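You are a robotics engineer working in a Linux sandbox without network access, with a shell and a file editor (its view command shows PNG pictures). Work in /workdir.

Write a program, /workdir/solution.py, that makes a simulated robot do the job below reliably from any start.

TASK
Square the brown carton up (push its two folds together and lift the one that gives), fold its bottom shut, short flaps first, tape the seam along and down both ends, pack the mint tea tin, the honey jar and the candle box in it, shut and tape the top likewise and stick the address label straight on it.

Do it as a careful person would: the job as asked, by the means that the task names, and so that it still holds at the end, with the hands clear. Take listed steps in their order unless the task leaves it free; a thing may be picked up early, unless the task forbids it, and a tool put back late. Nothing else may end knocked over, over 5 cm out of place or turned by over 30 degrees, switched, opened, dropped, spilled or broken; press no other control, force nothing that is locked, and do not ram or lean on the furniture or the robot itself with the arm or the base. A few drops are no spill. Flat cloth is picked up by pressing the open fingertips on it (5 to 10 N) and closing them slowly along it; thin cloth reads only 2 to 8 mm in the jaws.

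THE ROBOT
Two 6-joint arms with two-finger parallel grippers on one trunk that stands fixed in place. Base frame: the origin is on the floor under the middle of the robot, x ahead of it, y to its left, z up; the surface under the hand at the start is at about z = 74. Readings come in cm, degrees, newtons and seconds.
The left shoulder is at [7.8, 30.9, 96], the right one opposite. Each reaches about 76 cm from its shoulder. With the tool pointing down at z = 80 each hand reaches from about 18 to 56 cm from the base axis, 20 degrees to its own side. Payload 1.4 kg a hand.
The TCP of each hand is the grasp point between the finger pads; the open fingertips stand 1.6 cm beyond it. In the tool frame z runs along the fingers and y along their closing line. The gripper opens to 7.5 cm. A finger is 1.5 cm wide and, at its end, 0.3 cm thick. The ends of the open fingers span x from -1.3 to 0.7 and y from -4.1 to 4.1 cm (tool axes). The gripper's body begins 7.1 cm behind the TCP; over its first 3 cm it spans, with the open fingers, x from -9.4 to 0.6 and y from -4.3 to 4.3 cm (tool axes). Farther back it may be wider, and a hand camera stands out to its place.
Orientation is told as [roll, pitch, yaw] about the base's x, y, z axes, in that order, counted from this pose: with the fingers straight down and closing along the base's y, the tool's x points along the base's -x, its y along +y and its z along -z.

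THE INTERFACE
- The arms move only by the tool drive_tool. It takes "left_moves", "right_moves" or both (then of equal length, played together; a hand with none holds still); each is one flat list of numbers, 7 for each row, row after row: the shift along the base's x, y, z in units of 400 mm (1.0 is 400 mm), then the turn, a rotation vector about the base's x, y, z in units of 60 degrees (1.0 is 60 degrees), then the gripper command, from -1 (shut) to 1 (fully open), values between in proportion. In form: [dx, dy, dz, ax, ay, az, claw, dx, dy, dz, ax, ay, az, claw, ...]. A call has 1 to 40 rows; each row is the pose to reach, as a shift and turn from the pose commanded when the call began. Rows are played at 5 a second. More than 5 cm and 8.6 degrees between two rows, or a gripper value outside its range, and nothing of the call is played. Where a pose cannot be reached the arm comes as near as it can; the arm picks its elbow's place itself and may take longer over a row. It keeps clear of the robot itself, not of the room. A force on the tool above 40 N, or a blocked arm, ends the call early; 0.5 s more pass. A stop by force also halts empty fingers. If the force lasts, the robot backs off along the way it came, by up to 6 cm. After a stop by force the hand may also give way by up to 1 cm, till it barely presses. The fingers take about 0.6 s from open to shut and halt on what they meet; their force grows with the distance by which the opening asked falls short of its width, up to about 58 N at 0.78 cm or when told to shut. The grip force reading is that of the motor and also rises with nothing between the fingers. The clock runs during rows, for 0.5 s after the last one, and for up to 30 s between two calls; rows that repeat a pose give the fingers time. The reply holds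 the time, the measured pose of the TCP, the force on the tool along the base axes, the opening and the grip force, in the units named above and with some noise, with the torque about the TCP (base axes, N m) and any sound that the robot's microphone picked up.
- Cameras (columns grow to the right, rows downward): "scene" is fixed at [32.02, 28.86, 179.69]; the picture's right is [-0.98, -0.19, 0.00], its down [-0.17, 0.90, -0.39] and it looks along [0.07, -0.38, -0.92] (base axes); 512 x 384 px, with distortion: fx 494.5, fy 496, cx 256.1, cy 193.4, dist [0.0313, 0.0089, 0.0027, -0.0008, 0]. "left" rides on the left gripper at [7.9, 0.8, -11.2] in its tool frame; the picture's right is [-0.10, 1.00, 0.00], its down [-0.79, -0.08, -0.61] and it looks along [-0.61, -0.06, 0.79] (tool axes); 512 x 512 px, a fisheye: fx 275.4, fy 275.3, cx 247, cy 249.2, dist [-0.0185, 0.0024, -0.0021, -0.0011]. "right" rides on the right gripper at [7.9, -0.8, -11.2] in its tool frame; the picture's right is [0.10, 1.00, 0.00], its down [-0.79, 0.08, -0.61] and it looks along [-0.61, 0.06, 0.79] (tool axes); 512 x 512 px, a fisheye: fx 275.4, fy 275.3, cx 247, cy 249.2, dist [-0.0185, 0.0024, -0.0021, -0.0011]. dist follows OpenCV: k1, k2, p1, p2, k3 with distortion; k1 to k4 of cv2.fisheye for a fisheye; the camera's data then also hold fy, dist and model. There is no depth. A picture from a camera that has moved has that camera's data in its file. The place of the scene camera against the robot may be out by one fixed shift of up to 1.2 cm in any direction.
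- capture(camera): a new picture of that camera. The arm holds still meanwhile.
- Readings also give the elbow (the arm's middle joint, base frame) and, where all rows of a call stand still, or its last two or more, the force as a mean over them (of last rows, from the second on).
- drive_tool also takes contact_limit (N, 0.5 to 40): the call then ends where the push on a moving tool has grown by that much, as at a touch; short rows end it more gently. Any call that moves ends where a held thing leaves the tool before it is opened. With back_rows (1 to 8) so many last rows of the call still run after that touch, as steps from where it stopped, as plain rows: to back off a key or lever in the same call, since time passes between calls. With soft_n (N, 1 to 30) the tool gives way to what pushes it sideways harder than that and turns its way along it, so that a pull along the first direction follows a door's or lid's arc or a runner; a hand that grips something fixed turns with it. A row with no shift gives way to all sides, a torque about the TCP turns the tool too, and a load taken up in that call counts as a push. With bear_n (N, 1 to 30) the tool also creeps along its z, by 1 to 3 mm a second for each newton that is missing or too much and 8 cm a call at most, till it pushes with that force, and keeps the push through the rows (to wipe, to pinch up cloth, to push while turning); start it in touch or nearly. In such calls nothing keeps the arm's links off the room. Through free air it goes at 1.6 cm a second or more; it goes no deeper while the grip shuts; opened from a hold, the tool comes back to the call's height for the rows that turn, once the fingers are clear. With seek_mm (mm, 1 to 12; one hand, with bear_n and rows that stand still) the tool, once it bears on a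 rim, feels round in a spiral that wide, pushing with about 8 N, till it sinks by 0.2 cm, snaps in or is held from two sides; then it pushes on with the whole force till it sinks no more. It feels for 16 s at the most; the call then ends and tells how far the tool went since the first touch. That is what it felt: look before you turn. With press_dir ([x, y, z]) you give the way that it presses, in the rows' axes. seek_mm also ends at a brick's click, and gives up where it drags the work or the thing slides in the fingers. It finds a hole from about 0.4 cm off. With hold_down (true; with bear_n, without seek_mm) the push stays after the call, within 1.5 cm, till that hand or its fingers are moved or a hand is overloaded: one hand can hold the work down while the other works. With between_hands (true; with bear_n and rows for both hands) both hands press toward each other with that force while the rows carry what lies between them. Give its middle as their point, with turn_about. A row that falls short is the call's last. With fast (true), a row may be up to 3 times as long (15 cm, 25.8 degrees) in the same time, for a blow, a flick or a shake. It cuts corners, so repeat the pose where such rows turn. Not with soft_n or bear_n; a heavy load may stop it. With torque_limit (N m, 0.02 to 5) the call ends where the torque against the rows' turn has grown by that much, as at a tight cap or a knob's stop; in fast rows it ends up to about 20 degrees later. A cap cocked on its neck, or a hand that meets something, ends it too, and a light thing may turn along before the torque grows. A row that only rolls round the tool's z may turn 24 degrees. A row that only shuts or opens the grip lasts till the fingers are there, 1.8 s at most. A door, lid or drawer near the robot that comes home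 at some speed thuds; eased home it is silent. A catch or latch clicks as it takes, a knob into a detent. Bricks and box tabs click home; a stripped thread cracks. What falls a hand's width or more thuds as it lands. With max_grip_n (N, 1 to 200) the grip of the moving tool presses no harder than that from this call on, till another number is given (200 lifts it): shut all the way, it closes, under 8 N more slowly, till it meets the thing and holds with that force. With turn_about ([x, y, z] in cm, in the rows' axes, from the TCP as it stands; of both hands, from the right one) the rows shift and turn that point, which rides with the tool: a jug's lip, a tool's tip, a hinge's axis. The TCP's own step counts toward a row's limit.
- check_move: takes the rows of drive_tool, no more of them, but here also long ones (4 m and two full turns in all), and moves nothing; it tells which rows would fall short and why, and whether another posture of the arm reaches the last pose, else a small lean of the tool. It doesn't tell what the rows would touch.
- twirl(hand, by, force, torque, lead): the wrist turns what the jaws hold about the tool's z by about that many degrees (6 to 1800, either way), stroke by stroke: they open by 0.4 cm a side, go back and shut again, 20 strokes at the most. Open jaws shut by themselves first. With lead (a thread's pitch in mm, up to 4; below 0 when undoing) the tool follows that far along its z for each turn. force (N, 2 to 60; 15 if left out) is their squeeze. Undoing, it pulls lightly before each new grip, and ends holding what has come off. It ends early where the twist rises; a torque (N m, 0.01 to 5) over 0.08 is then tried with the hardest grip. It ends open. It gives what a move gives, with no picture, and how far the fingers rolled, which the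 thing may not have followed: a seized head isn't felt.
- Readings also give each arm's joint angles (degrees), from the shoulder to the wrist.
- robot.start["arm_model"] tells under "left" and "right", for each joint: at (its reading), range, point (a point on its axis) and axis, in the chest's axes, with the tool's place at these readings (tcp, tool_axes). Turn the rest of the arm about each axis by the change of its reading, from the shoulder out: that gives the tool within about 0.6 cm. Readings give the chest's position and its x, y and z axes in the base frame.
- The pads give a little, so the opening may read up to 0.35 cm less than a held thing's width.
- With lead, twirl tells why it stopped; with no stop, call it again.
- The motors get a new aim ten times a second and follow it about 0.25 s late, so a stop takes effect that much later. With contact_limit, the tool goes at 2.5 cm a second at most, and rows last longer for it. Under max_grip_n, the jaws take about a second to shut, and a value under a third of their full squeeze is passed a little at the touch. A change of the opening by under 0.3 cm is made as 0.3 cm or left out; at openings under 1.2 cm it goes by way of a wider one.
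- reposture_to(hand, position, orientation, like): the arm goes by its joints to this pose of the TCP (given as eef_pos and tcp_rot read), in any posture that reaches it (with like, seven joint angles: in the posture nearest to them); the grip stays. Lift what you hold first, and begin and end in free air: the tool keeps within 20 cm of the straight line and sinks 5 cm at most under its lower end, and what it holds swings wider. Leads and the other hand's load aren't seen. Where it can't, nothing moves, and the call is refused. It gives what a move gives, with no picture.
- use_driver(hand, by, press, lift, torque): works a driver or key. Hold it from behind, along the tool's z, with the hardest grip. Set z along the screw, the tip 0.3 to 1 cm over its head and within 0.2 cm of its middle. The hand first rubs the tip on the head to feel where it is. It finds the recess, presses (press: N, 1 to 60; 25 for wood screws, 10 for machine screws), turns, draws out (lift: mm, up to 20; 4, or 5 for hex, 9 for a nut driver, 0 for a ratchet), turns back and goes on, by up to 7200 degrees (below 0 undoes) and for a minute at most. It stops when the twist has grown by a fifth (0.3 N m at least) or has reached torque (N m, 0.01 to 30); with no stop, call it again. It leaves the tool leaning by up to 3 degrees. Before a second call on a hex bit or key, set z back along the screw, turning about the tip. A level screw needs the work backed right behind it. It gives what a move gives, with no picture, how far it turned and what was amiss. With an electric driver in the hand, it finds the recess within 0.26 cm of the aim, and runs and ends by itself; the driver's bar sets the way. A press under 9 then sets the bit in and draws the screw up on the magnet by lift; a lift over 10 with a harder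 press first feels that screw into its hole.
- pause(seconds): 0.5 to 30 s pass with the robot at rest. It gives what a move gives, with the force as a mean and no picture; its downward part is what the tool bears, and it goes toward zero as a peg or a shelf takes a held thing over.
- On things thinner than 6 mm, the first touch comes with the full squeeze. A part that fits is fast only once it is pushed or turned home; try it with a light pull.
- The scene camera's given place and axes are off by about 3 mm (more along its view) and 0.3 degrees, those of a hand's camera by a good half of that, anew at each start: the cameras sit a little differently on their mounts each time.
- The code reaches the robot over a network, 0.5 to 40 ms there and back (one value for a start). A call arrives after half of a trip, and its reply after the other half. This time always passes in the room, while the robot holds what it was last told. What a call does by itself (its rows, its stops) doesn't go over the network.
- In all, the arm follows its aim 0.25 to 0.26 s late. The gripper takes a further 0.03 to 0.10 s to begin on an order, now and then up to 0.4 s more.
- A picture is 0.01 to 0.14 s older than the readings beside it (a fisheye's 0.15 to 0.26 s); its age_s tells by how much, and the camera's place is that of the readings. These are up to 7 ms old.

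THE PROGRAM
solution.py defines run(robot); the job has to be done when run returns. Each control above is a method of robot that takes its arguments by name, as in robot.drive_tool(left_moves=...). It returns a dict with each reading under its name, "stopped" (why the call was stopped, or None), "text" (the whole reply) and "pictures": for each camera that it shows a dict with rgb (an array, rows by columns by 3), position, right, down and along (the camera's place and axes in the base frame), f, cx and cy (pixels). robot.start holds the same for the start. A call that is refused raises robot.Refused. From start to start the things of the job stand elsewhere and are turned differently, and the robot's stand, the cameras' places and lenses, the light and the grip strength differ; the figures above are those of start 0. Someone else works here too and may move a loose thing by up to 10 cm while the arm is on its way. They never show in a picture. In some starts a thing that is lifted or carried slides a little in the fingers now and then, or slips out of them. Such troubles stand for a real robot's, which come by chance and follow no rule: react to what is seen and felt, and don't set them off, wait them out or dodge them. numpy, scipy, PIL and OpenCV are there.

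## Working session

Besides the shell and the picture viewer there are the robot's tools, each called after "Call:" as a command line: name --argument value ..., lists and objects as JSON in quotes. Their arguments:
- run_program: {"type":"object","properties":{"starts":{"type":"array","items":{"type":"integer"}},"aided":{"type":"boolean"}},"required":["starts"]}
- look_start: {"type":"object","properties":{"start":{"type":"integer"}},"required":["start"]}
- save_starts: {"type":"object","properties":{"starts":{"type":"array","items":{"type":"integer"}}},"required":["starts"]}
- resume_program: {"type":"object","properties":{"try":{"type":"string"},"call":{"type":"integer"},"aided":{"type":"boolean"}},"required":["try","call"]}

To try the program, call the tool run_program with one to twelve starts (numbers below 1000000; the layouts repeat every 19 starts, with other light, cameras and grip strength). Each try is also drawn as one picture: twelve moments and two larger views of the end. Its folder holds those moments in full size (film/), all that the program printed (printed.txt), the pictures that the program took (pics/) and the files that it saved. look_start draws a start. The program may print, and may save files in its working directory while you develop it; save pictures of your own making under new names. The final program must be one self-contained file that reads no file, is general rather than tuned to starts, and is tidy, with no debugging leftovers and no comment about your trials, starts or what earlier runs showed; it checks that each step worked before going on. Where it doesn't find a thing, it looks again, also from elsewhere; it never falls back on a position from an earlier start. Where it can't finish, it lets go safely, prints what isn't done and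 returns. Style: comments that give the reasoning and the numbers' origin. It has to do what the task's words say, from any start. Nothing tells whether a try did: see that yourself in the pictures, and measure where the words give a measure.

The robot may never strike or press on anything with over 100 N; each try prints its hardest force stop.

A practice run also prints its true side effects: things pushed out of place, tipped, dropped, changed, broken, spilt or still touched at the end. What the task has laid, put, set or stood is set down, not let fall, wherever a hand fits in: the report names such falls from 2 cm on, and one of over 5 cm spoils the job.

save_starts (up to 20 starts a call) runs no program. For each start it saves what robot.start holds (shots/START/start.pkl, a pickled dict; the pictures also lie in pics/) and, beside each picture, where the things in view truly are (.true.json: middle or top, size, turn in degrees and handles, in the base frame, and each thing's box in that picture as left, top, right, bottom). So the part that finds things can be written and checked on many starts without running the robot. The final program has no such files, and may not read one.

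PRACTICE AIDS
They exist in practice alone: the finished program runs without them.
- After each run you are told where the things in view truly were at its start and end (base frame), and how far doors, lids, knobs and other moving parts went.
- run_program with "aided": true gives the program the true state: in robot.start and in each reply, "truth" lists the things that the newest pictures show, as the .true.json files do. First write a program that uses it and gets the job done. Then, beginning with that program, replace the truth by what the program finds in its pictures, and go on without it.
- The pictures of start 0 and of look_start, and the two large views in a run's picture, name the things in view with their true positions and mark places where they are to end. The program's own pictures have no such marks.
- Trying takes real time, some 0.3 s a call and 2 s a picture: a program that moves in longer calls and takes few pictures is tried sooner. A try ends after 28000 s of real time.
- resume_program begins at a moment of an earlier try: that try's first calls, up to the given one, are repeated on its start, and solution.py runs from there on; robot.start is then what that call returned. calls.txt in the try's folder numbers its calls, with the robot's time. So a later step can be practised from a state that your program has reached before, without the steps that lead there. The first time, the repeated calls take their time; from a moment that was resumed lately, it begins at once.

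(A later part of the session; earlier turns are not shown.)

```bash
cd /workdir && cat p/c_plan.py p/e_things.py
```

```text
# ---------------------------------------------------------------- clearance and paths

# The robot's own platform, mast and head, measured in its pictures, and the table.
PLATFORM = box((0, 0, 84), (31.6, 90, 8.4))
BODY = [PLATFORM, box((-4.6, 0, 115), (7, 7, 60)), box((-3, 0, 146), (20, 26, 16))]
ARM_BASES = [box((6, y, 93.5), (10, 10, 11)) for y in (-30, 30)]
TABLE_TOP = box((60, 0, TABLE - 5), (90, 200, 10))
EYE = vec(7.9, 0.8, -11.2)             # the left hand's camera in its tool frame; the right one's is mirrored

# Tool rotations to choose from: every 10 degrees of lean, and every 15 degrees about the fingers.
ROTATIONS = np.array([rz(way) @ ry(-lean) @ rz(roll - way) @ DOWN for lean in range(0, 100, 10)
                      for way in np.arange(0, 360, 360 / max(1, round(30 * sin(lean)))) for roll in range(0, 360, 15)])


def hand_balls(side, gap):
    """Balls (x, y, z, radius) that outline the hand in the tool frame.

    A finger is a wedge: from its end it thickens by 21 degrees on the outside and widens by 55 degrees toward -x.
    """
    rows, half = [], gap / 2
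    for back in (0, 1, 2, 3.2, 4.5, 5.9):
        thick, wide = 0.3 + 0.39 * back, 1.1 + 1.45 * back
        rows += [(x, y, 1.6 - back, 0) for x in np.linspace(0.3, 0.3 - wide, 2 + int(back / 2)) for y in (-half - thick, half + thick)]
        r, cores = (0.9 * thick, [0]) if gap < 1 else (thick / 2, [-half - thick / 2, half + thick / 2])
        rows += [(x, y, 1.6 - back, r) for x in np.linspace(0.3 - r, 0.3 - wide + 1.8 * r, 3) for y in cores if back]
    rails = ((-5.3, max(3.6, half + 1.9)), (-7.5, 3.5))
    rows += [(x, y, z, 0.8) for x in np.linspace(-8.7, -0.3, 5) for z, wide in rails for y in np.linspace(-wide, wide, 5)]
    rows += [(-4.4, 0, z, 3.0) for z in (-10, -12.5, -15, -17.5)]
    rows += [(8.6, 0.8 * side, -12.1, 1.9), (5.2, 0.5 * side, -12, 1.1), (2, 0.3 * side, -11.6, 1.1)]
    return np.array(rows)


def forearm_start(joints, axes):
    """The forearm is cranked: it starts beside the elbow."""
    d = joints[3] - joints[2]
    return joints[3] - (d * cos(ELBOW_BEND) + np.cross(axes[1], d) * sin(ELBOW_BEND)) * cos(ELBOW_BEND)


def wrist_motor(joints, axes):
    """The fifth joint's motor stands out along its axis."""
    return joints[4] + 6.5 * unit(np.cross(joints[4] - joints[3], axes[1]))


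def arm_balls(side, q, hand):
    """Centres, for each row of q, and radii of the hand's balls and of 13 more along the arm, the upper arm's last."""
    p, R, joints, axes = chain(side, q)
    crank = forearm_start(joints, axes)
    links = [wrist_motor(joints, axes), joints[4], joints[3]]
    links += [joints[3] + (crank - joints[3]) * t for t in (0.17, 0.34, 0.5, 0.67, 0.84)]
    links += [joints[2] + (joints[1] - joints[2]) * t for t in (0.2, 0.4, 0.6)] + [joints[2], crank]
    centres = np.concatenate([p[:, None] + hand[:, :3] @ R.transpose(0, 2, 1), np.stack(links, 1)], 1)
    return centres, np.r_[hand[:, 3], 3.6, 3.8, 4.6, 4.8, [4.2] * 7, 6, 6]


def link_boxes(side, q, gap, shift=0):
    p, R, joints, axes = chain(side, q)
    crank, motor = forearm_start(joints, axes), wrist_motor(joints, axes)
    hand = (((-1.5, 0, 0.1), (4, gap + 2, 3)), ((-3.5, 0, -3), (8, gap + 5, 3)), ((-4.5, 0, -6.4), (10, max(9, gap + 5.7), 4)),
            ((-4.4, 0, -14), (6, 6, 10)), ((6, 0.8 * side, -12), (8, 3.5, 3.5)))
    boxes = [box(p + R @ vec(*centre), size, R) for centre, size in hand]
    boxes += [bar(joints[3], joints[4], 6.5, axes[1]), bar(joints[4], motor, 6.4, axes[1]), bar(crank, joints[3], 8, axes[1]),
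              bar(joints[1], joints[2], 7.5, axes[1]), box((joints[2] + crank) / 2, (10, 10, 15), frame(crank - joints[2], axes[1]))]
    return [(centre + shift, axes, half) for centre, axes, half in boxes]


@dataclass
class Space:
    """What an arm has to keep clear of."""
    things: list
    work: list = ()        # what the fingertips are to touch: the nearer to them, the less room is asked for
    guarded: list = ()     # the other arm as the robot believes it to stand, which its own guard goes by

    def plus(self, things=(), work=()):
        return Space([*self.things, *things], [*self.work, *work], self.guarded)

    def beside(self, arm, q=None, gap=None):
        """The same with this arm standing in it."""
        q, gap = arm.aim if q is None else q, arm.grip if gap is None else gap
        p, R = arm.pose_at(q)
        held = [box(p + R @ ball[:3], [1.8 * ball[3]] * 3, R) for ball in arm.held]
        return Space([*self.things, *link_boxes(arm.side, arm.true(q), gap, arm.shift), *held], self.work,
                     [*self.guarded, *link_boxes(arm.side, q, gap)])


def clearance(arm, q, gap, space):
    """The least distance between the arm and the things in space, for each row of q."""
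    q, bare = np.atleast_2d(q), hand_balls(arm.side, gap)
    hand = np.vstack([bare, arm.held])
    centres, radii = arm_balls(arm.side, arm.true(q), hand)
    centres += arm.shift
    room = box_distance(centres, space.things) - radii
    if len(space.work):
        far = np.r_[norm(np.c_[hand[:, 0], abs(hand[:, 1]) - gap / 2, hand[:, 2]] - TIP), [30] * 13]
        near = box_distance(centres, space.work) - radii + 0.3 * (far < 3)
        room = np.minimum(room, np.where(far < 1.5, 9, near * np.maximum(1, 10 / np.maximum(far, 1))))
    centres, radii = arm_balls(arm.side, q, bare)
    # check_move shows that the guard steps in at up to 1.5 cm from the other arm and 0.7 cm from the body.
    guard = (box_distance(centres, space.guarded) - radii).min(1) - 1.5
    platform = (box_distance(centres[:, :-5], [PLATFORM, *ARM_BASES]) - radii[:-5]).min(1) - 0.7
    return np.minimum(room.min(1), np.minimum(guard, platform))


def strain(margin, room=2.0):
    """Cost of a posture: nothing with 12 degrees to the joints' limits and 2 cm of room."""
    return np.where(margin < 1, 999, np.maximum(2 - margin / 6, 0) ** 2 + 9 * np.maximum(2 - room, 0) ** 2)


def posture_cost(arm, p, R, gap, space, wish=0, room=2.0, keep=300):
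    """The cost of each pose, on top of wish. Clearance is dear, so all but the most promising are ruled out."""
    q, margin = arm.solve(p, R)
    cost = strain(margin) + wish
    best = np.argsort(cost)[:keep]
    total = cost + 999
    total[best] = cost[best] + 9 * np.maximum(room - clearance(arm, q[best], gap, space), 0) ** 2
    if len(q) == 1: print('      m %.0f c %.1f' % (margin[0], clearance(arm, q, gap, space)[0]), end='')  # DEV
    return total


def best_pose(arm, points, rotations, gap, space, wish=0, above=3.0):
    """Of these poses of the fingertips, the one that fits best, also on the way down to it."""
    p, R = tip_at(points, rotations)
    wish = wish + strain(arm.solve(p + above * Z, R)[1])
    cost = posture_cost(arm, p + above * Z, R, gap, space, posture_cost(arm, p, R, gap, space, wish, keep=2000))
    k = cost.argmin()
    print('  hand pose', arm.name, R[k, :, 2] * 10, '%.0f' % cost[k])  # DEV
    if cost[k] > 500:
        raise Trouble(f'the {arm.name} arm cannot reach {p[k].round()}')
    return p[k], R[k]


def thread(arm, stages, gap=0, stiff=1.0, keep=400):
    """Picks one pose of each stage (positions, rotations, costs, space) so that all fit and the joints move little.

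    Returns the poses and their total cost.
    """
    layers = []
    for positions, rotations, costs, space in stages:
        positions = np.broadcast_to(positions, (len(rotations), 3))
        q, margin = arm.solve(positions, rotations)
        costs = costs + 0 * margin
        ok = np.flatnonzero(margin >= 1)
        if not len(ok):
            raise Trouble(f'the {arm.name} arm cannot reach {positions[0].round()}')
        # Clearance is dear, so it is reckoned for a random share of the candidates when there are very many.
        ok = ok[np.argsort(strain(margin[ok]) + costs[ok] + RANDOM.uniform(0, 2, len(ok)))[:4 * keep]]
        cost = strain(margin[ok], clearance(arm, q[ok], gap, space)) + costs[ok]
        best = np.argsort(cost)[:keep]
        ok, cost, back = ok[best], cost[best], None
        if layers:
            q0, cost0 = layers[-1][2:4]
            ways = cost0 + stiff * (dot(q[ok], q[ok])[:, None] + dot(q0, q0) - 2 * q[ok] @ q0.T) / 900
            back, cost = ways.argmin(1), cost + ways.min(1)
        layers.append((positions[ok], rotations[ok], q[ok], cost, back))
    k = layers[-1][3].argmin()
    total, poses = layers[-1][3][k], []
    for positions, rotations, _, _, back in layers[::-1]:
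        poses.append((positions[k], rotations[k]))
        k = None if back is None else back[k]
    return poses[::-1], total


def blend(keys, rotations):
    """A function that interpolates the rotations given at these values of its argument."""
    if len(keys) == 1:
        return lambda key: rotations[0]
    order = np.argsort(keys)
    slerp = Slerp(vec(*keys)[order], Rotation.from_matrix(np.array(rotations)[order]))
    return lambda key: slerp(np.clip(key, min(keys), max(keys))).as_matrix()


def plan_tips(rig, paths, keys, space_at, choices=None, gap=0, stiff=3.0):
    """Chooses how the hands stand while their fingertips follow {arm: function of a key}.

    choices: {arm: function of a key that gives the rotations to choose from}. Returns {arm: function from a key to a pose}.
    """
    chosen = {}
    for arm in list(paths) * len(paths):      # two hands take turns, each making way for the other
        other, stages = rig.other(arm), []
        for i, key in enumerate(keys):
            point, space = paths[arm](key), space_at(arm, key)
            if other in chosen:
                space = space.beside(other, other.solve(*chosen[other][i])[0], gap)
            elif other in paths:
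                way = unit(unit((paths[other](key) - point) * (1, 1, 0)) + 0.7 * other.side * Y)
                space = space.plus([box((paths[other](key) + point) / 2 + 19 * way, (40, 60, 60), frame(Z, way))])
            else:
                space = space.beside(other)
            rotations = choices[arm](key) if choices else ROTATIONS
            stages.append((point - rotations @ TIP, rotations, 0, space))
        chosen[arm], cost = thread(arm, stages, gap, stiff)
        print('  tips', arm.name, 'cost %.0f' % cost, [np.round(R[:, 2], 2).tolist() for _, R in (chosen[arm][0], chosen[arm][-1])])  # DEV

    def poses(arm):
        rotation = blend(keys, [R for _, R in chosen[arm]])
        return lambda key: tip_at(paths[arm](key), rotation(key))

    return {arm: poses(arm) for arm in paths}


def backed(pose, by):
    """The pose drawn back along the fingers."""
    return pose[0] - pose[1][..., 2] * by, pose[1]


def raised(pose, by):
    return pose[0] + Z * by, pose[1]


def joint_line(side, q0, q1, step, turn):
    """Postures on the straight line in joint space, no farther apart than this at the tool."""
    p, R = forward(side, q0 + np.linspace(0, 1, 9)[:, None] * (q1 - q0))
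    longest = max(norm(np.diff(p, axis=0)).max() / step, norm(rotvec(R[1:] @ R[:-1].transpose(0, 2, 1))).max() / turn)
    count = max(1, math.ceil(8 * longest))
    return q0 + np.arange(1, count + 1)[:, None] / count * (q1 - q0)


def find_path(arm, q0, q1, gap, space, upright, room):
    """Postures to pass on the way to q1, found by growing a tree of free lines from each end until they meet.

    upright: a direction in the tool frame that is to stay within 40 degrees of up.
    """
    ends = np.array([q0, q1])
    end_room, end_places = clearance(arm, ends, gap, space), forward(arm.side, ends)[0]
    if end_room[1] < -1:
        raise Trouble(f'there is no room for the {arm.name} arm')

    def advance(a, b):
        """The postures on the line from a to b as far as it is free, and whether that is all of it."""
        q = joint_line(arm.side, a, b, 1.5, 4)
        # Where an end lies close to something, the room asked for grows with the distance from that end.
        needed = np.minimum((end_room - 0.25 + 0.15 * norm(forward(arm.side, q)[0][:, None] - end_places)).min(1), room)
        level = np.full(len(q), True) if upright is None else (arm.pose_at(q)[1] @ upright)[:, 2] > cos(40)
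        for i in range(0, len(q), 12):
            free = level[i:i + 12] & (clearance(arm, q[i:i + 12], gap, space) >= needed[i:i + 12])
            if not free.all():
                return q[:i + free.argmin()], False
        return q, True

    def grow(tree, q):
        """A tree is a list of paths from its end. Extends the path that comes nearest to q."""
        path = min(tree, key=lambda path: norm((path[-1] - q) * (2, 2, 2, 1, 1, 0.5)))
        line, there = advance(path[-1], q)
        if there or len(line) > 1:
            tree.append(path + [line[-1 if there else -2]])
        return there

    trees = [[q0]], [[q1]]
    met = grow(trees[0], q1)
    trees[1].append([q1, q1])
    for i in range(1200):
        if met:
            break
        own, other = trees[i % 2], trees[1 - i % 2]
        p, R = arm.pose_at(own[RANDOM.integers(len(own))][-1])
        spread = RANDOM.uniform(0.5, 4)
        via, margin = arm.solve(p + spread * (RANDOM.normal(0, 2, 3) + Z * RANDOM.uniform(0, 4) - R[:, 2] * RANDOM.uniform(0, 3)),
                                turned(RANDOM.normal(0, 7 * spread, 3)) @ R)
        count = len(own)
        if margin > 2 and abs(via[4] - 90) < 80:
            grow(own, via)
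        met = len(own) > count and grow(other, own[-1][-1])
    if not met:
        raise Trouble(f'no free way for the {arm.name} arm')
    rest, path = trees[0][-1][1:] + trees[1][-1][-2::-1], [q0]
    while rest:
        k = next((k for k in range(len(rest) - 1, 0, -1) if advance(path[-1], rest[k])[1]), 0)
        path, rest = path + [rest[k]], rest[k + 1:]
    return path[1:]


def travel(rig, arm, pose, space, gap=None, upright=None, hold=1):
    """Takes an arm through free air to a pose."""
    q, margin = arm.solve(*pose)
    if margin < -1:
        raise Trouble(f'the {arm.name} arm cannot reach {pose[0].round()}')
    arm.grip, arm.trim = arm.grip if gap is None else gap, np.zeros(6)
    for room in (2, 3.5, 5):
        path = find_path(arm, arm.aim, q, max(arm.grip, arm.gap), space.beside(rig.other(arm)), upright, room)
        postures = np.vstack([joint_line(arm.side, a, b, 3.5, 7) for a, b in zip([arm.aim] + path, path)] + [q] * hold)
        try:
            return rig.play({arm: [(posture, NO_FORCE) for posture in postures]})
        except Stopped as stop:
            if 'would meet' not in str(stop) or room == 5:
                raise


def back_off(rig, arm, space, far=6):
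    """Frees a hand that may be touching something, by the short straight move that gains the most room."""
    space = space.beside(rig.other(arm))
    if clearance(arm, arm.q, arm.grip, space) < 3:
        p, R = arm.pose
        ways = unit(RANDOM.normal(0, 0.7, (120, 3)) - R[:, 2] + Z / 2)
        postures = [np.clip(arm.solve(p + ways * far * share, np.tile(R, (120, 1, 1)))[0], Q_MIN + 3, Q_MAX - 3) for share in (0.15, 0.4, 0.7, 1)]
        best = np.argmax(sum(clearance(arm, q, arm.grip, space) - 99 * (arm.margin(q) < -9) for q in postures) - 4 * ways @ R[:, 2])
        rig.play({arm: [(arm.q, NO_FORCE)] + [(q[best], NO_FORCE) for q in postures]})


def park(rig, arm, space):
    """Takes an arm out to its own side, high over the table and out of the other's way."""
    travel(rig, arm, arm.pose_at(vec(-35, -10, 98, 72, 90, 0)), space, gap=0)
# ---------------------------------------------------------------- what the things look like

# Colours as brightness, log(red/green) and log(green/blue), each against the table's, as the pictures show them.
TINTS = {'red': (-0.35, 0.72, -0.13), 'crimson': (-0.35, 0.58, -0.33), 'orange': (-0.2, 0.2, 0.48), 'gold': (0.05, -0.08, 0.33),
         'green': (-0.85, -0.5, 0), 'white': (0.45, -0.21, -0.28), 'black': (-0.5, -0.22, -0.31), 'wood': (0, 0, 0)}
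TINT_SPREAD = vec(0.45, 0.14, 0.18)


def rectangle(u, v, z, length, width, step=2.5):
    """Points along a level rectangle and its direction there, as an array of (point, direction)."""
    corners = vec(u, v, z) + vec((-1, -1, 0), (1, -1, 0), (1, 1, 0), (-1, 1, 0)) * vec(length, width, 0) / 2
    marks = []
    for a, b in zip(corners, np.roll(corners, -1, 0)):
        count = max(1, round(norm(b - a) / step))
        marks += [(a + (b - a) * t, unit(b - a)) for t in (np.arange(count) + 0.5) / count]
    return np.array(marks)


def ring(u, v, z, radius, count=14):
    turns = rz(np.arange(count) * 360 / count)
    return np.stack([vec(u, v, z) + turns[..., 0] * radius, turns[..., 1]], 1)


def posts(length, width, *heights):
    return np.array([(point, Z) for point in grid([-length / 2, length / 2], [-width / 2, width / 2], heights)])


def point_of(x, y, z):
    return np.stack(np.broadcast_arrays(x, y, z), -1)


@dataclass
class Thing:
    """A rigid thing, in its own frame: u along it, v across it and the height above the table.

    Its place may be given by arrays, for as many places at once.
    """
    name: str
    solids: list       # boxes that fill it
    marks: list        # its sharp edges, as (point, direction)
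    spots: dict        # colour: points that show this colour from most sides
    x: float = 0
    y: float = 0
    yaw: float = 0
    z: float = TABLE

    @property
    def R(self):
        return rz(self.yaw)

    def at(self, u=0.0, v=0.0, z=0.0):
        return point_of(self.x, self.y, self.z) + self.R @ vec(u, v, z)

    def placed(self, points):
        return self.at()[..., None, :] + points @ np.swapaxes(self.R, -1, -2)

    def boxes(self):
        return [(self.at(*centre), self.R @ R, half) for centre, R, half in self.solids]

    def edges(self, pick=slice(None)):
        marks = np.vstack(self.marks)[pick]
        return self.placed(marks[:, 0]), marks[:, 1] @ np.swapaxes(self.R, -1, -2)


# All sizes are measured in the pictures. The goods stand on the tray's floor, 0.6 cm above the table.
TIN = Thing('mint tea tin', [box((0, 0, 4), (5, 5, 6.8))],
            [rectangle(0, 0, 7.35, 4.9, 4.9, 1.3), rectangle(0, 0, 6.2, 5, 5), rectangle(0, 0, 0.6, 4.8, 4.8), posts(4.8, 4.8, 2, 3.5, 5)],
            {'green': grid([-1.9, 1.9], [-1.9, 1.9], [1.3, 5.3]), 'gold': grid([-1.5, 1.5], [-1.5, 1.5], [7.3])})
JAR = Thing('honey jar', [box((0, 0, 3.8), (4.5, 4.5, 6.4), rz(turn)) for turn in (0, 45)],
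            [ring(0, 0, 7, 2.35), ring(0, 0, 5.8, 2.45), ring(0, 0, 0.6, 2.45)],
            {'gold': ring(0, 0, 7, 1.7, 8)[:, 0], 'orange': ring(0, 0, 5, 2.3, 6)[:, 0]})
CANDLES = Thing('candle box', [box((0, 0, 3.1), (9, 4.6, 5))],
                [rectangle(0, 0, 5.6, 9, 4.6, 1.5), rectangle(0, 0, 0.6, 9, 4.6), posts(9, 4.6, 1.8, 3.1, 4.4)],
                {'crimson': grid([-3.7, -1.2, 1.2, 3.7], [-1.6, 1.6], [1.5, 5])})
TRAY = Thing('tray', [box((0, 0, 0.7), (22, 14, 1.4))], [rectangle(0, 0, 0.8, 21.3, 13.4, 1.5)], {})
# The label lies on its feeder and stands 2.4 cm out over its near end.
LABEL = Thing('label', [box((2.6, 0, 3.7), (11.8, 12, 7.4)), box((0, 0, 7.3), (11.4, 7.6, 0.3))], [rectangle(0, 0, 7.5, 11.4, 7.6, 1)],
              {'white': grid([-5.2, -1.5, 2, 5.2], [-3.3, 3.3], [7.5]), 'black': grid([0, 3.5, 7.2], [-4.9, 4.9], [4, 7.3])})
# The tape gun lies on its side: handle, roll and roller.
GUN = Thing('tape gun', [box((-9.1, -1.65, 2.9), (12.4, 2.4, 3.2)), box((11, -3.2, 2.9), (8.5, 4, 5.6), rz(-35))]
            + [box((3.65, 1.05, 2.9), (10, 4.3, 5), rz(turn)) for turn in (0, 45, 90, 135)],
            [rectangle(-9.1, -1.65, 4.25, 12.2, 2, 1.5), rectangle(-9.1, -1.65, 1.5, 12.2, 2, 1.5), ring(3.65, 1.05, 5.4, 5.3, 20),
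             ring(3.65, 1.05, 5.4, 3.7), ring(3.65, 1.05, 0.6, 5.3), ring(13.9, -4.8, 5.7, 1.05, 8)],
            {'red': np.vstack([grid([-14, -11, -8, -5], [-1.65], [2.2, 3.8]), ring(3.65, 1.05, 5.4, 2.3, 4)[:, 0]]),
             'orange': ring(3.65, 1.05, 5, 4.6, 8)[:, 0]})
# The leaflet leans back on its stand; its place is the middle of its foot.
LEAFLET = Thing('leaflet', [box(ry(30.6) @ Z * 15.2, (1, 42, 30.6), ry(30.6))], [rectangle(-15.4, 0, 0, 30, 41.9) @ ry(120.6).T], {})

# The carton between the middle planes of its board.
LENGTH, WIDTH, HEIGHT, FLAP, BOARD = 22.05, 15.3, 9.6, 7.6, 0.35
FLAT = 3.5             # the angle between its walls as it lies flat
SHORT, LONG = ('left', 'right'), ('near', 'far')
# Points on its panels' edges: the panel, how far along each of its two sides, and which side the edge runs along.
# The hinges are left to the walls, and the corners to the long walls.
CARTON_MARKS = np.array([(panel, s, t, 1) for panel in range(12) for t in (1, -1)[:1 + (panel < 4)]
                         for s in np.linspace(-0.85, 0.85, 5 if panel % 4 < 2 else 7)]
                        + [(panel, s, t, 2) for panel in range(2, 12) for s in (1, -1) for t in (-0.6, 0, 0.6)])


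@dataclass
class Carton:
    """u runs to its right end, v to its far wall and w to the end that is up. Lying, that end faces the robot.

    Its place and angles may be given by arrays, for as many cartons at once.
    """
    x: float
    y: float
    yaw: float
    skew: float = 90       # the angle between its walls
    left: float = 0        # the flaps at the end that is up: 0 in line with their walls and 90 shut
    right: float = 0
    near: float = 0
    far: float = 0
    under: float = 0       # all flaps at the other end
    lying: float = 0       # 1 on its near wall, 0 on its end, and between the two while it is turned
    name = 'carton'
    spots = {}

    @property
    def R(self):
        return rz(self.yaw) @ rx(90 * self.lying)

    def at(self, u=0.0, v=0.0, w=0.0):
        z = (0.2 + WIDTH / 2 * sin(self.skew)) * sin(90 * self.lying) + (HEIGHT / 2 + max(0.2, FLAP * cos(self.under))) * cos(90 * self.lying)
        return point_of(self.x, self.y, TABLE + z) + self.R @ vec(u, v, w)

    def slid(self, u):
        return replace(self, x=self.x + u * cos(self.yaw), y=self.y + u * sin(self.yaw))

    def wall(self, name):
        """The middle of a wall, half its length as a vector, and its inward normal."""
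        R = self.R
        along, across = R[..., 0] * LENGTH / 2, apply(R, rz(self.skew)[..., 0]) * WIDTH / 2
        side = -1 if name in ('left', 'near') else 1
        if name in SHORT:
            return self.at() + side * along, across, side * unit(np.cross(R[..., 2], across))
        return self.at() + side * across, along, -side * R[..., 1]

    def flap(self, name, angle, end=1):
        """The middle of a flap's hinge, the flap's direction from there, and the direction in which it folds."""
        middle, _, inward = self.wall(name)
        up, angle = end * self.R[..., 2], np.asarray(angle)[..., None]
        # The short flaps fold in under the long ones, so their hinges lie a board's thickness lower.
        return middle + up * (HEIGHT / 2 - 0.4 * (name in SHORT)), up * cos(angle) + inward * sin(angle), inward * cos(angle) - up * sin(angle)

    def panels(self):
        """The walls, the upper flaps and the other flaps, each as its middle and half of each of its sides."""
        walls, flaps = [], {1: [], -1: []}
        for name in SHORT + LONG:
            middle, along, _ = self.wall(name)
            walls += [middle, along, self.R[..., 2] * (HEIGHT / 2 - 0.4 * (name in SHORT))]
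            for end, angle in ((1, getattr(self, name)), (-1, self.under)):
                hinge, out, _ = self.flap(name, angle, end)
                flaps[end] += [hinge + out * FLAP / 2, along - unit(along) * 0.2, out * FLAP / 2]
        vectors = np.stack(np.broadcast_arrays(*walls, *flaps[1], *flaps[-1]), -2)
        return vectors.reshape(*vectors.shape[:-2], 12, 3, 3)

    def boxes(self):
        return [(middle, np.column_stack([unit(a), unit(b), unit(np.cross(a, b))]), vec(norm(a), norm(b), BOARD / 2))
                for middle, a, b in self.panels()]

    def edges(self, pick=slice(None)):
        panel, s, t, way = CARTON_MARKS[pick].T
        panels, panel = self.panels(), panel.astype(int)
        points = panels[..., panel, 0, :] + s[:, None] * panels[..., panel, 1, :] + t[:, None] * panels[..., panel, 2, :]
        return points, unit(panels)[..., panel, way.astype(int), :]


def boxes_of(things):
    return [solid for thing in things for solid in thing.boxes()]
```

```bash
cd /workdir && cat p/f_see.py p/g_bench.py
```

```text
# ---------------------------------------------------------------- seeing

def hidden(eye, points, boxes):
    """Whether a box stands between the eye and each point. The boxes count as a little smaller than they are."""
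    start = points + unit(eye - points) * 0.3
    blocked = np.zeros(points.shape[:-1], bool)
    for centre, R, half in boxes:
        a, way = (start - centre) @ R, (eye - start) @ R + 1e-9
        reach = np.sign(way) * np.maximum(half - 0.3, 0.02)
        blocked |= np.maximum(((-reach - a) / way).max(-1), 0) < np.minimum(((reach - a) / way).min(-1), 1)
    return blocked


class View:
    """A picture prepared for fitting models to it."""

    def __init__(self, camera, rig):
        self.camera = camera
        self.free = self.free_of_robot(rig)
        rgb = camera.rgb.astype(np.float32)
        # The table, which fills most of the picture, gives the camera's brightness and colour cast.
        light = np.log(cv2.GaussianBlur(rgb, (0, 0), 1) + 12) @ np.float32([[1 / 3, 1, 0], [1 / 3, -1, 1], [1 / 3, 0, -1]])
        table = camera.project(grid(range(28, 58, 2), range(-60, 30, 2), [TABLE]))[None]
        table = self.read(light, table)[self.read(self.free, table) > 0.9]
        self.tint = light - np.float32(np.median(table[table[:, 1] > 0.15] if len(table) > 30 else light[self.free > 0], 0))
        # Edges as vectors of twice their angle, so that opposite gradients add up and grain cancels out.
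        smooth = np.sqrt(cv2.GaussianBlur(rgb, (0, 0), 0.8))
        gx, gy = cv2.Sobel(smooth, -1, 1, 0), cv2.Sobel(smooth, -1, 0, 1)
        energy = (gx * gx + gy * gy).sum(-1)
        scale = self.free / (energy + cv2.GaussianBlur(energy, (0, 0), 2) + 4 * np.median(energy[self.free > 0]))
        self.edges = np.dstack([(gy * gy - gx * gx).sum(-1) * scale, -2 * (gx * gy).sum(-1) * scale])
        self.blurred = {}

    def free_of_robot(self, rig):
        camera = self.camera
        mask = camera.mask.copy()
        boxes = BODY[1:] if camera.name == 'scene' else []
        for arm in rig.arms:
            q, gap = camera.postures[arm.name]
            if arm.name == camera.name:
                # Each finger moves about 22 pixels for each cm that it opens.
                for half, side in ((GRIPPER_OUTLINE[:8], 1), (GRIPPER_OUTLINE[8:], -1)):
                    cv2.fillConvexPoly(mask, cv2.convexHull(np.int32([*half, *(half + (side * 11 * gap, 0))])), 0) if gap > 1 else None
            else:
                boxes = boxes + link_boxes(arm.side, arm.true(q), gap, arm.shift)
        for centre, R, half in boxes:
            corners = centre + grid(*[(-1, 0, 1)] * 3) * (half + 0.5) @ R.T
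            ahead = unit(corners - camera.p) @ camera.R[:, 2] > 0.2
            if ahead.sum() > 2:
                cv2.fillConvexPoly(mask, cv2.convexHull(np.int32(camera.project(corners[ahead]))), 0)
        return np.float32(cv2.erode(mask, np.ones((5, 5)), borderValue=0) > 0)

    @staticmethod
    def read(picture, pixels):
        return cv2.remap(picture, pixels.astype(np.float32), None, cv2.INTER_LINEAR)

    def sees(self, points, boxes):
        return self.read(self.free, self.camera.project(points)[None])[0] * ~hidden(self.camera.p, points, boxes)

    def edge_match(self, points, directions, blur):
        """About 1 where the picture has an edge at the point and along the direction, about 0 in grain."""
        if blur not in self.blurred:
            self.blurred[blur] = cv2.GaussianBlur(self.edges, (0, 0), blur) * (1.3 + 0.5 * blur)
        pixels = self.camera.project(points)
        way = unit(self.camera.project(points + directions * 0.1) - pixels + 1e-6)
        found = self.read(self.blurred[blur], pixels)
        return found[..., 0] * (way[..., 0] ** 2 - way[..., 1] ** 2) + found[..., 1] * 2 * way[..., 0] * way[..., 1]

    def tint_match(self, points, tints):
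        pixels = self.camera.project(points)
        off = (self.read(self.tint, pixels) - tints) / TINT_SPREAD
        free = self.read(self.free, pixels)
        return np.exp(-dot(off, off) / 2) * free, free


def colour_score(views, thing):
    if not thing.spots:
        return 0
    points = thing.placed(np.vstack(list(thing.spots.values())))
    tints = np.vstack([[TINTS[name]] * len(own) for name, own in thing.spots.items()])
    match, seen = sum(np.array(view.tint_match(points, tints)) for view in views)
    return (match / (seen + 1)).mean(-1)


def edge_score(views, model, boxes, blur, samples):
    """A function that tells for an array of models how well the edges are found that are in sight as this one stands.

    A score of 0.5 means that most of them are.
    """
    seen = np.array([view.sees(model.edges()[0], boxes + model.boxes()) > 0.9 for view in views])
    pick = np.random.default_rng(0).permutation(np.flatnonzero(seen.any(0)))[:samples]
    seen = seen[:, pick]

    def score(models):
        points, directions = np.broadcast_arrays(*models.edges(pick))
        found = [view.edge_match(points[:, own], directions[:, own], blur).sum(1) for view, own in zip(views, seen) if own.any()]
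        return sum(found, np.zeros(len(points))) / max(seen.sum(), 12)

    return score


def vary(model, reach, score, tries):
    """The model with the fields named in reach changed, by no more than that, so that its score is highest."""
    now, span = vec(*[getattr(model, name) for name in reach]), vec(*reach.values())
    best, least = search(lambda x: -score(replace(model, **dict(zip(reach, x.T)))), now - span, now + span, tries, 3)
    return replace(model, **dict(zip(reach, best))), -least


def locate(views, model, far, turn, others=(), **more):
    """Finds a thing within far cm and turn degrees of where the model has it; more: other fields to fit, and by how much.

    Returns the fitted model and its score.
    """
    boxes, guesses = boxes_of(others), [model]
    radius = norm((model.edges()[0] - model.at())[:, :2]).max()
    if far > 2:
        steps, turns = np.arange(-far, far, 1.3), np.linspace(-turn, turn, 1 + 2 * round(turn * radius / 90))
        places = grid(model.x + steps, model.y + steps, model.yaw + turns)
        by_edges, scores = edge_score(views, model, boxes, 5, 50), []
        for part in np.array_split(places, 1 + len(places) // 3000):
            models = replace(model, x=part[:, 0], y=part[:, 1], yaw=part[:, 2])
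            # A thing does not stand in another one: the tin's lid is as golden as the jar's.
            scores.append((colour_score(views, models) if model.spots else by_edges(models)) - (box_distance(models.at(0, 0, 4), boxes) < 1))
        scores, guesses = np.concatenate(scores), []
        # Creases and print look much like edges, so the best few places all get a closer look.
        for _ in range(2 if model.spots else 5):
            x, y, yaw = places[scores.argmax()]
            guesses.append(replace(model, x=x, y=y, yaw=yaw))
            scores[norm(places[:, :2] - (x, y)) < 3] = -9
    reach, fits = dict(x=2, y=2, yaw=min(turn, 200 / radius), **more), []
    for guess in guesses:
        points = guess.edges()[0]
        near = sorted(views, key=lambda view: -view.sees(points, boxes).mean() / norm(view.camera.p - guess.at()))[:6]
        by_edges = edge_score(near, guess, boxes, 3.5, 70)
        guess = vary(guess, reach, lambda models: by_edges(models) + colour_score(near, models) / 2, 700)[0]
        guess, score = vary(guess, {name: span * 0.3 for name, span in reach.items()}, edge_score(near, guess, boxes, 2, 120), 150)
        fits.append((score + colour_score(near, replace(guess, x=vec(guess.x))), guess, near))
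    _, model, near = max(fits, key=lambda fit: fit[0])
    return vary(model, {name: span * 0.12 for name, span in reach.items()}, edge_score(near, model, boxes, 1, 400), 100)


def flap_angle(views, carton, name, low, high):
    """The angle in this range at which the pictures show the flap's edges best, and its score."""
    panel = 4 + (SHORT + LONG).index(name)
    angles = np.arange(low, high + 1, 1.5)
    points, directions = replace(carton, **{name: angles}).edges(CARTON_MARKS[:, 0] == panel)
    boxes = [solid for i, solid in enumerate(carton.boxes()) if i != panel]
    found = seen = 0
    for view in views:
        weights = view.sees(points.reshape(-1, 3), boxes).reshape(len(angles), -1)
        found, seen = found + (view.edge_match(points, directions, 1.5) * weights).sum(1), seen + weights.sum(1)
    score = found / np.maximum(seen, 0.5 * len(views) * points.shape[1])
    # Where the pictures show little, the angle that was expected is the likelier one.
    best = (score + 0.12 * np.exp(-((angles - getattr(carton, name)) / 15) ** 2)).argmax()
    return angles[best], score[best]
# ---------------------------------------------------------------- the bench: what is known about the table

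class Bench:
    """The robot with what it has seen of the table."""

    def __init__(self, rig):
        self.rig, self.left, self.right = rig, rig.left, rig.right
        self.things = {}         # by name, all that stands on the table
        self.doubts = []         # how else the carton may stand, while a step is under way
        self.failures = 0        # of the step that is under way
        self.views = []          # the latest look
        self.bare = None         # for each square cm, the distance to the table's edge or to something unknown

    @property
    def carton(self):
        return self.things['carton']

    def note(self, thing):
        self.things[thing.name] = thing
        return thing

    def others(self, *names):
        return [thing for thing in self.things.values() if thing.name not in names]

    def space(self, *without):
        return Space(BODY + [TABLE_TOP] + boxes_of(self.others(*without)))

    def bare_at(self, points):
        x, y = np.clip(np.round(points[..., :2] - (10, -90)).astype(int), 0, (69, 139)).T
        return self.bare[x, y].T

    def view(self, arm, target, space, way=None, distance=36.0):
        """A hand camera's picture of the target, if possible from this direction."""
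        rig = self.rig
        space = space.beside(rig.other(arm))
        blockers = link_boxes(-arm.side, rig.other(arm).q, 0) + BODY

        def poses(x):
            sight = rz(x[:, 0]) @ ry(90 + x[:, 1])
            # The fingers cover the picture's lower half; what lies 12 degrees off the tool's axis is in the clear.
            R = sight @ rz(x[:, 2]) @ ry(12)
            eye = target - sight[..., 2] * x[:, 3:]
            return eye - R @ (EYE * (1, arm.side, 1)), R, eye

        def cost(x):
            p, R, eye = poses(x)
            q = arm.solve(p, R)[0]
            wish = ((x[:, 3] - distance) / 6) ** 2 + (norm(q - arm.aim) / 120) ** 2
            wish += 12 * (1 - unit(eye - target) @ (Z if way is None else unit(way)))
            line = target + np.linspace(0.2, 1, 6)[:, None, None] * (eye - target)
            return posture_cost(arm, p, R, arm.grip, space, wish + 5 * (box_distance(line, blockers).min(0) < 4), room=4, keep=120)

        x, least = search(cost, (-180, 25, -180, 0.7 * distance), (180, 90, 180, 1.4 * distance), 2500, 3)
        if least > 200:
            raise Trouble(f'the {arm.name} camera cannot be brought to bear')
        p, R, _ = poses(x[None])
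        travel(rig, arm, (p[0], R[0]), space, hold=3)
        return rig.capture(arm.name)

    def look(self, model, *arms, aim=False, least=0.25, **more):
        """Finds a thing that should be where the model has it, but may have been moved by a hand's breadth.

        The first pictures are taken from where the arms stand, unless aim is set. more: other fields to fit.
        """
        doubts, others = [guess for guess in self.doubts if guess.name == model.name], self.others(model.name)
        for way, turn in ((Z + 0.5 * Y, 30), (Z - 0.5 * X, 60), (Z + 0.5 * X, 90)):
            space = self.space(model.name).plus(boxes_of([model, *doubts]))
            cameras = [self.view(arm, model.at(), space, way * (1, arm.side, 1)) if aim else self.rig.capture(arm.name) for arm in arms]
            self.views = [View(camera, self.rig) for camera in cameras + [self.rig.capture('scene')]]
            found, score = locate(self.views, model, 0, 8, others, **more)
            fits = [locate(self.views, model, 12, turn, others, **more)]
            fits += [locate(self.views, guess, 12, turn, others, skew=min(guess.skew / 4, 12)) for guess in doubts]
            moved, better = max(fits, key=lambda fit: fit[1])
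            if better > score + 0.05:
                found, score = moved, better
            report(self, model, found, score, fits)  # DEV
            if score > least:
                self.doubts = [] if doubts else self.doubts
                return self.note(found)
            aim = True
        raise Trouble(f'the {model.name} is not to be seen')

    def settle_doubt(self, **more):
        """Looks whether the carton has come to stand as was hoped, or is still as it was."""
        hoped, self.doubts = self.doubts[0], [self.carton]
        self.note(hoped)
        return self.look(hoped, *self.rig.arms, aim=True, **more)

    def approach(self, name, poses, gap, **more):
        """Brings the hands to poses(thing), {arm: pose}, and sees from there where the thing is now."""
        for _ in range(4):
            thing = self.things[name]
            planned = poses(thing)
            for arm, pose in planned.items():
                travel(self.rig, arm, pose, self.space(), gap, hold=3)
            seen = self.look(thing, *planned, **more)
            there = all(norm(arm.goal[0] - pose[0]) < 0.1 for arm, pose in planned.items())
            if there and norm(seen.at() - thing.at()) < 1.5 and abs(seen.yaw - thing.yaw) < 9:
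                return seen
        raise Trouble(f'the {name} does not stay where it is')

    def best_place(self, thing, wish, give, room, extra=lambda places: 0):
        """The thing at the place (x, y, yaw) that comes nearest to the wish and leaves it room.

        give: by how much each may miss the wish at a cost of 1. room: balls, in the thing's frame and with their height
        above the table, that have to be free; those on the table also have to lie on its bare top.
        """
        boxes = BODY + boxes_of(self.others(thing.name))

        def cost(places):
            points = point_of(*places.T[:2], TABLE)[:, None] + room[:, :3] @ rz(-places[:, 2])
            lack = np.maximum(room[:, 3] - box_distance(points, boxes), 0).max(1)
            off = np.maximum(1 - self.bare_at(points[:, room[:, 2] == 0]) / 2, 0).mean(1)
            return norm((places - wish) / give) ** 2 + 9 * lack ** 2 + 40 * off + extra(places)

        (x, y, yaw), least = search(cost, vec(*wish) - 4 * vec(*give), vec(*wish) + 4 * vec(*give), 1500, 4)
        print('  place', thing.name, fmt((x, y, yaw)), 'cost %.1f' % least)  # DEV
        return replace(thing, x=x, y=y, yaw=yaw)

    def survey_pictures(self):
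        """Pictures from above of each arm's side of the table."""
        cameras = []
        for arm, targets in ((self.left, ((36, 16), (42, -8))), (self.right, ((40, -26), (38, -54)))):
            cameras += [self.view(arm, vec(*target, TABLE + 3), UNSEEN, distance=42) for target in targets]
            park(self.rig, arm, UNSEEN)
        return cameras

    def find_all(self, cameras):
        """Finds everything, in the parts of the table that the arms can work in. The last four cameras look from above."""
        rig, views = self.rig, [View(camera, self.rig) for camera in cameras]

        def find(model, where, far, turn, least=0.3, **more):
            guess = replace(model, **dict(zip(('x', 'y', 'yaw'), where)))
            region = guess.at() + grid([-1, 0, 1], [-1, 0, 1], [0]) * far * 0.7
            # Each part of the region is searched in the views that show it best.
            quality = np.array([view.sees(region, []) * unit(view.camera.p - region)[:, 2] / norm(view.camera.p - region) for view in views])
            found = locate([views[i] for i in np.unique(np.argsort(-quality, 0)[:2])], guess, far, turn, self.others(model.name), **more)[0]
            found, score = locate(views, found, 0, min(turn, 10), self.others(model.name), **more)
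            if score < least:
                raise Trouble(f'the {model.name} is not to be seen')
            return self.note(found)

        # Matching pictures with one another leaves the height of the whole open by a centimetre or two; the label settles it.
        label = find(LABEL, (50, 14, 0), 24, 50, z=2)
        drop = Z * (label.z - TABLE)
        rig.scene_shift, rig.left.shift, rig.right.shift = rig.scene_shift - drop, rig.left.shift - drop, rig.right.shift - drop
        for camera in cameras:
            camera.place(rig)
        self.note(replace(label, z=TABLE))
        find(LEAFLET, (60, -17, 0), 20, 20)
        find(GUN, (40, -54, 0), 22, 50)
        find(Carton(0, 0, 0, FLAT, lying=1), (38, -24, -95), 20, 40, least=0.2)
        candles, tin = find(CANDLES, (36, 16, 0), 26, 90), find(TIN, (36, 16, 0), 26, 45)
        middle, row = (candles.at() + tin.at()) / 2, candles.at() - tin.at()
        jar = find(JAR, (*middle[:2], 0), 12, 0, least=0.25)
        # The tray's rim hardly shows against the table, but the goods stand in a row along its middle.
        find(TRAY, (jar.x, jar.y, math.degrees(math.atan2(row[1], row[0]))), 0, 5, least=0)
        self.map_table(views)

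    def map_table(self, views):
        """Bare table is what looks like wood from some side, or lies under a known thing."""
        cells = grid(range(10, 80), range(-90, 50), [TABLE]).reshape(70, 140, 3)
        wood = np.sort([view.tint_match(cells, 0)[0] for view in views], 0)[-2] > 0.55
        known = box_distance(cells + Z, boxes_of(self.others('carton'))) < 2.5
        bare = cv2.morphologyEx(np.uint8((wood | known) & (cells[..., 0] > 16)), cv2.MORPH_CLOSE, np.ones((3, 3)))
        self.bare = cv2.distanceTransform(np.pad(bare, 1), cv2.DIST_L2, 3)[1:-1, 1:-1]
```

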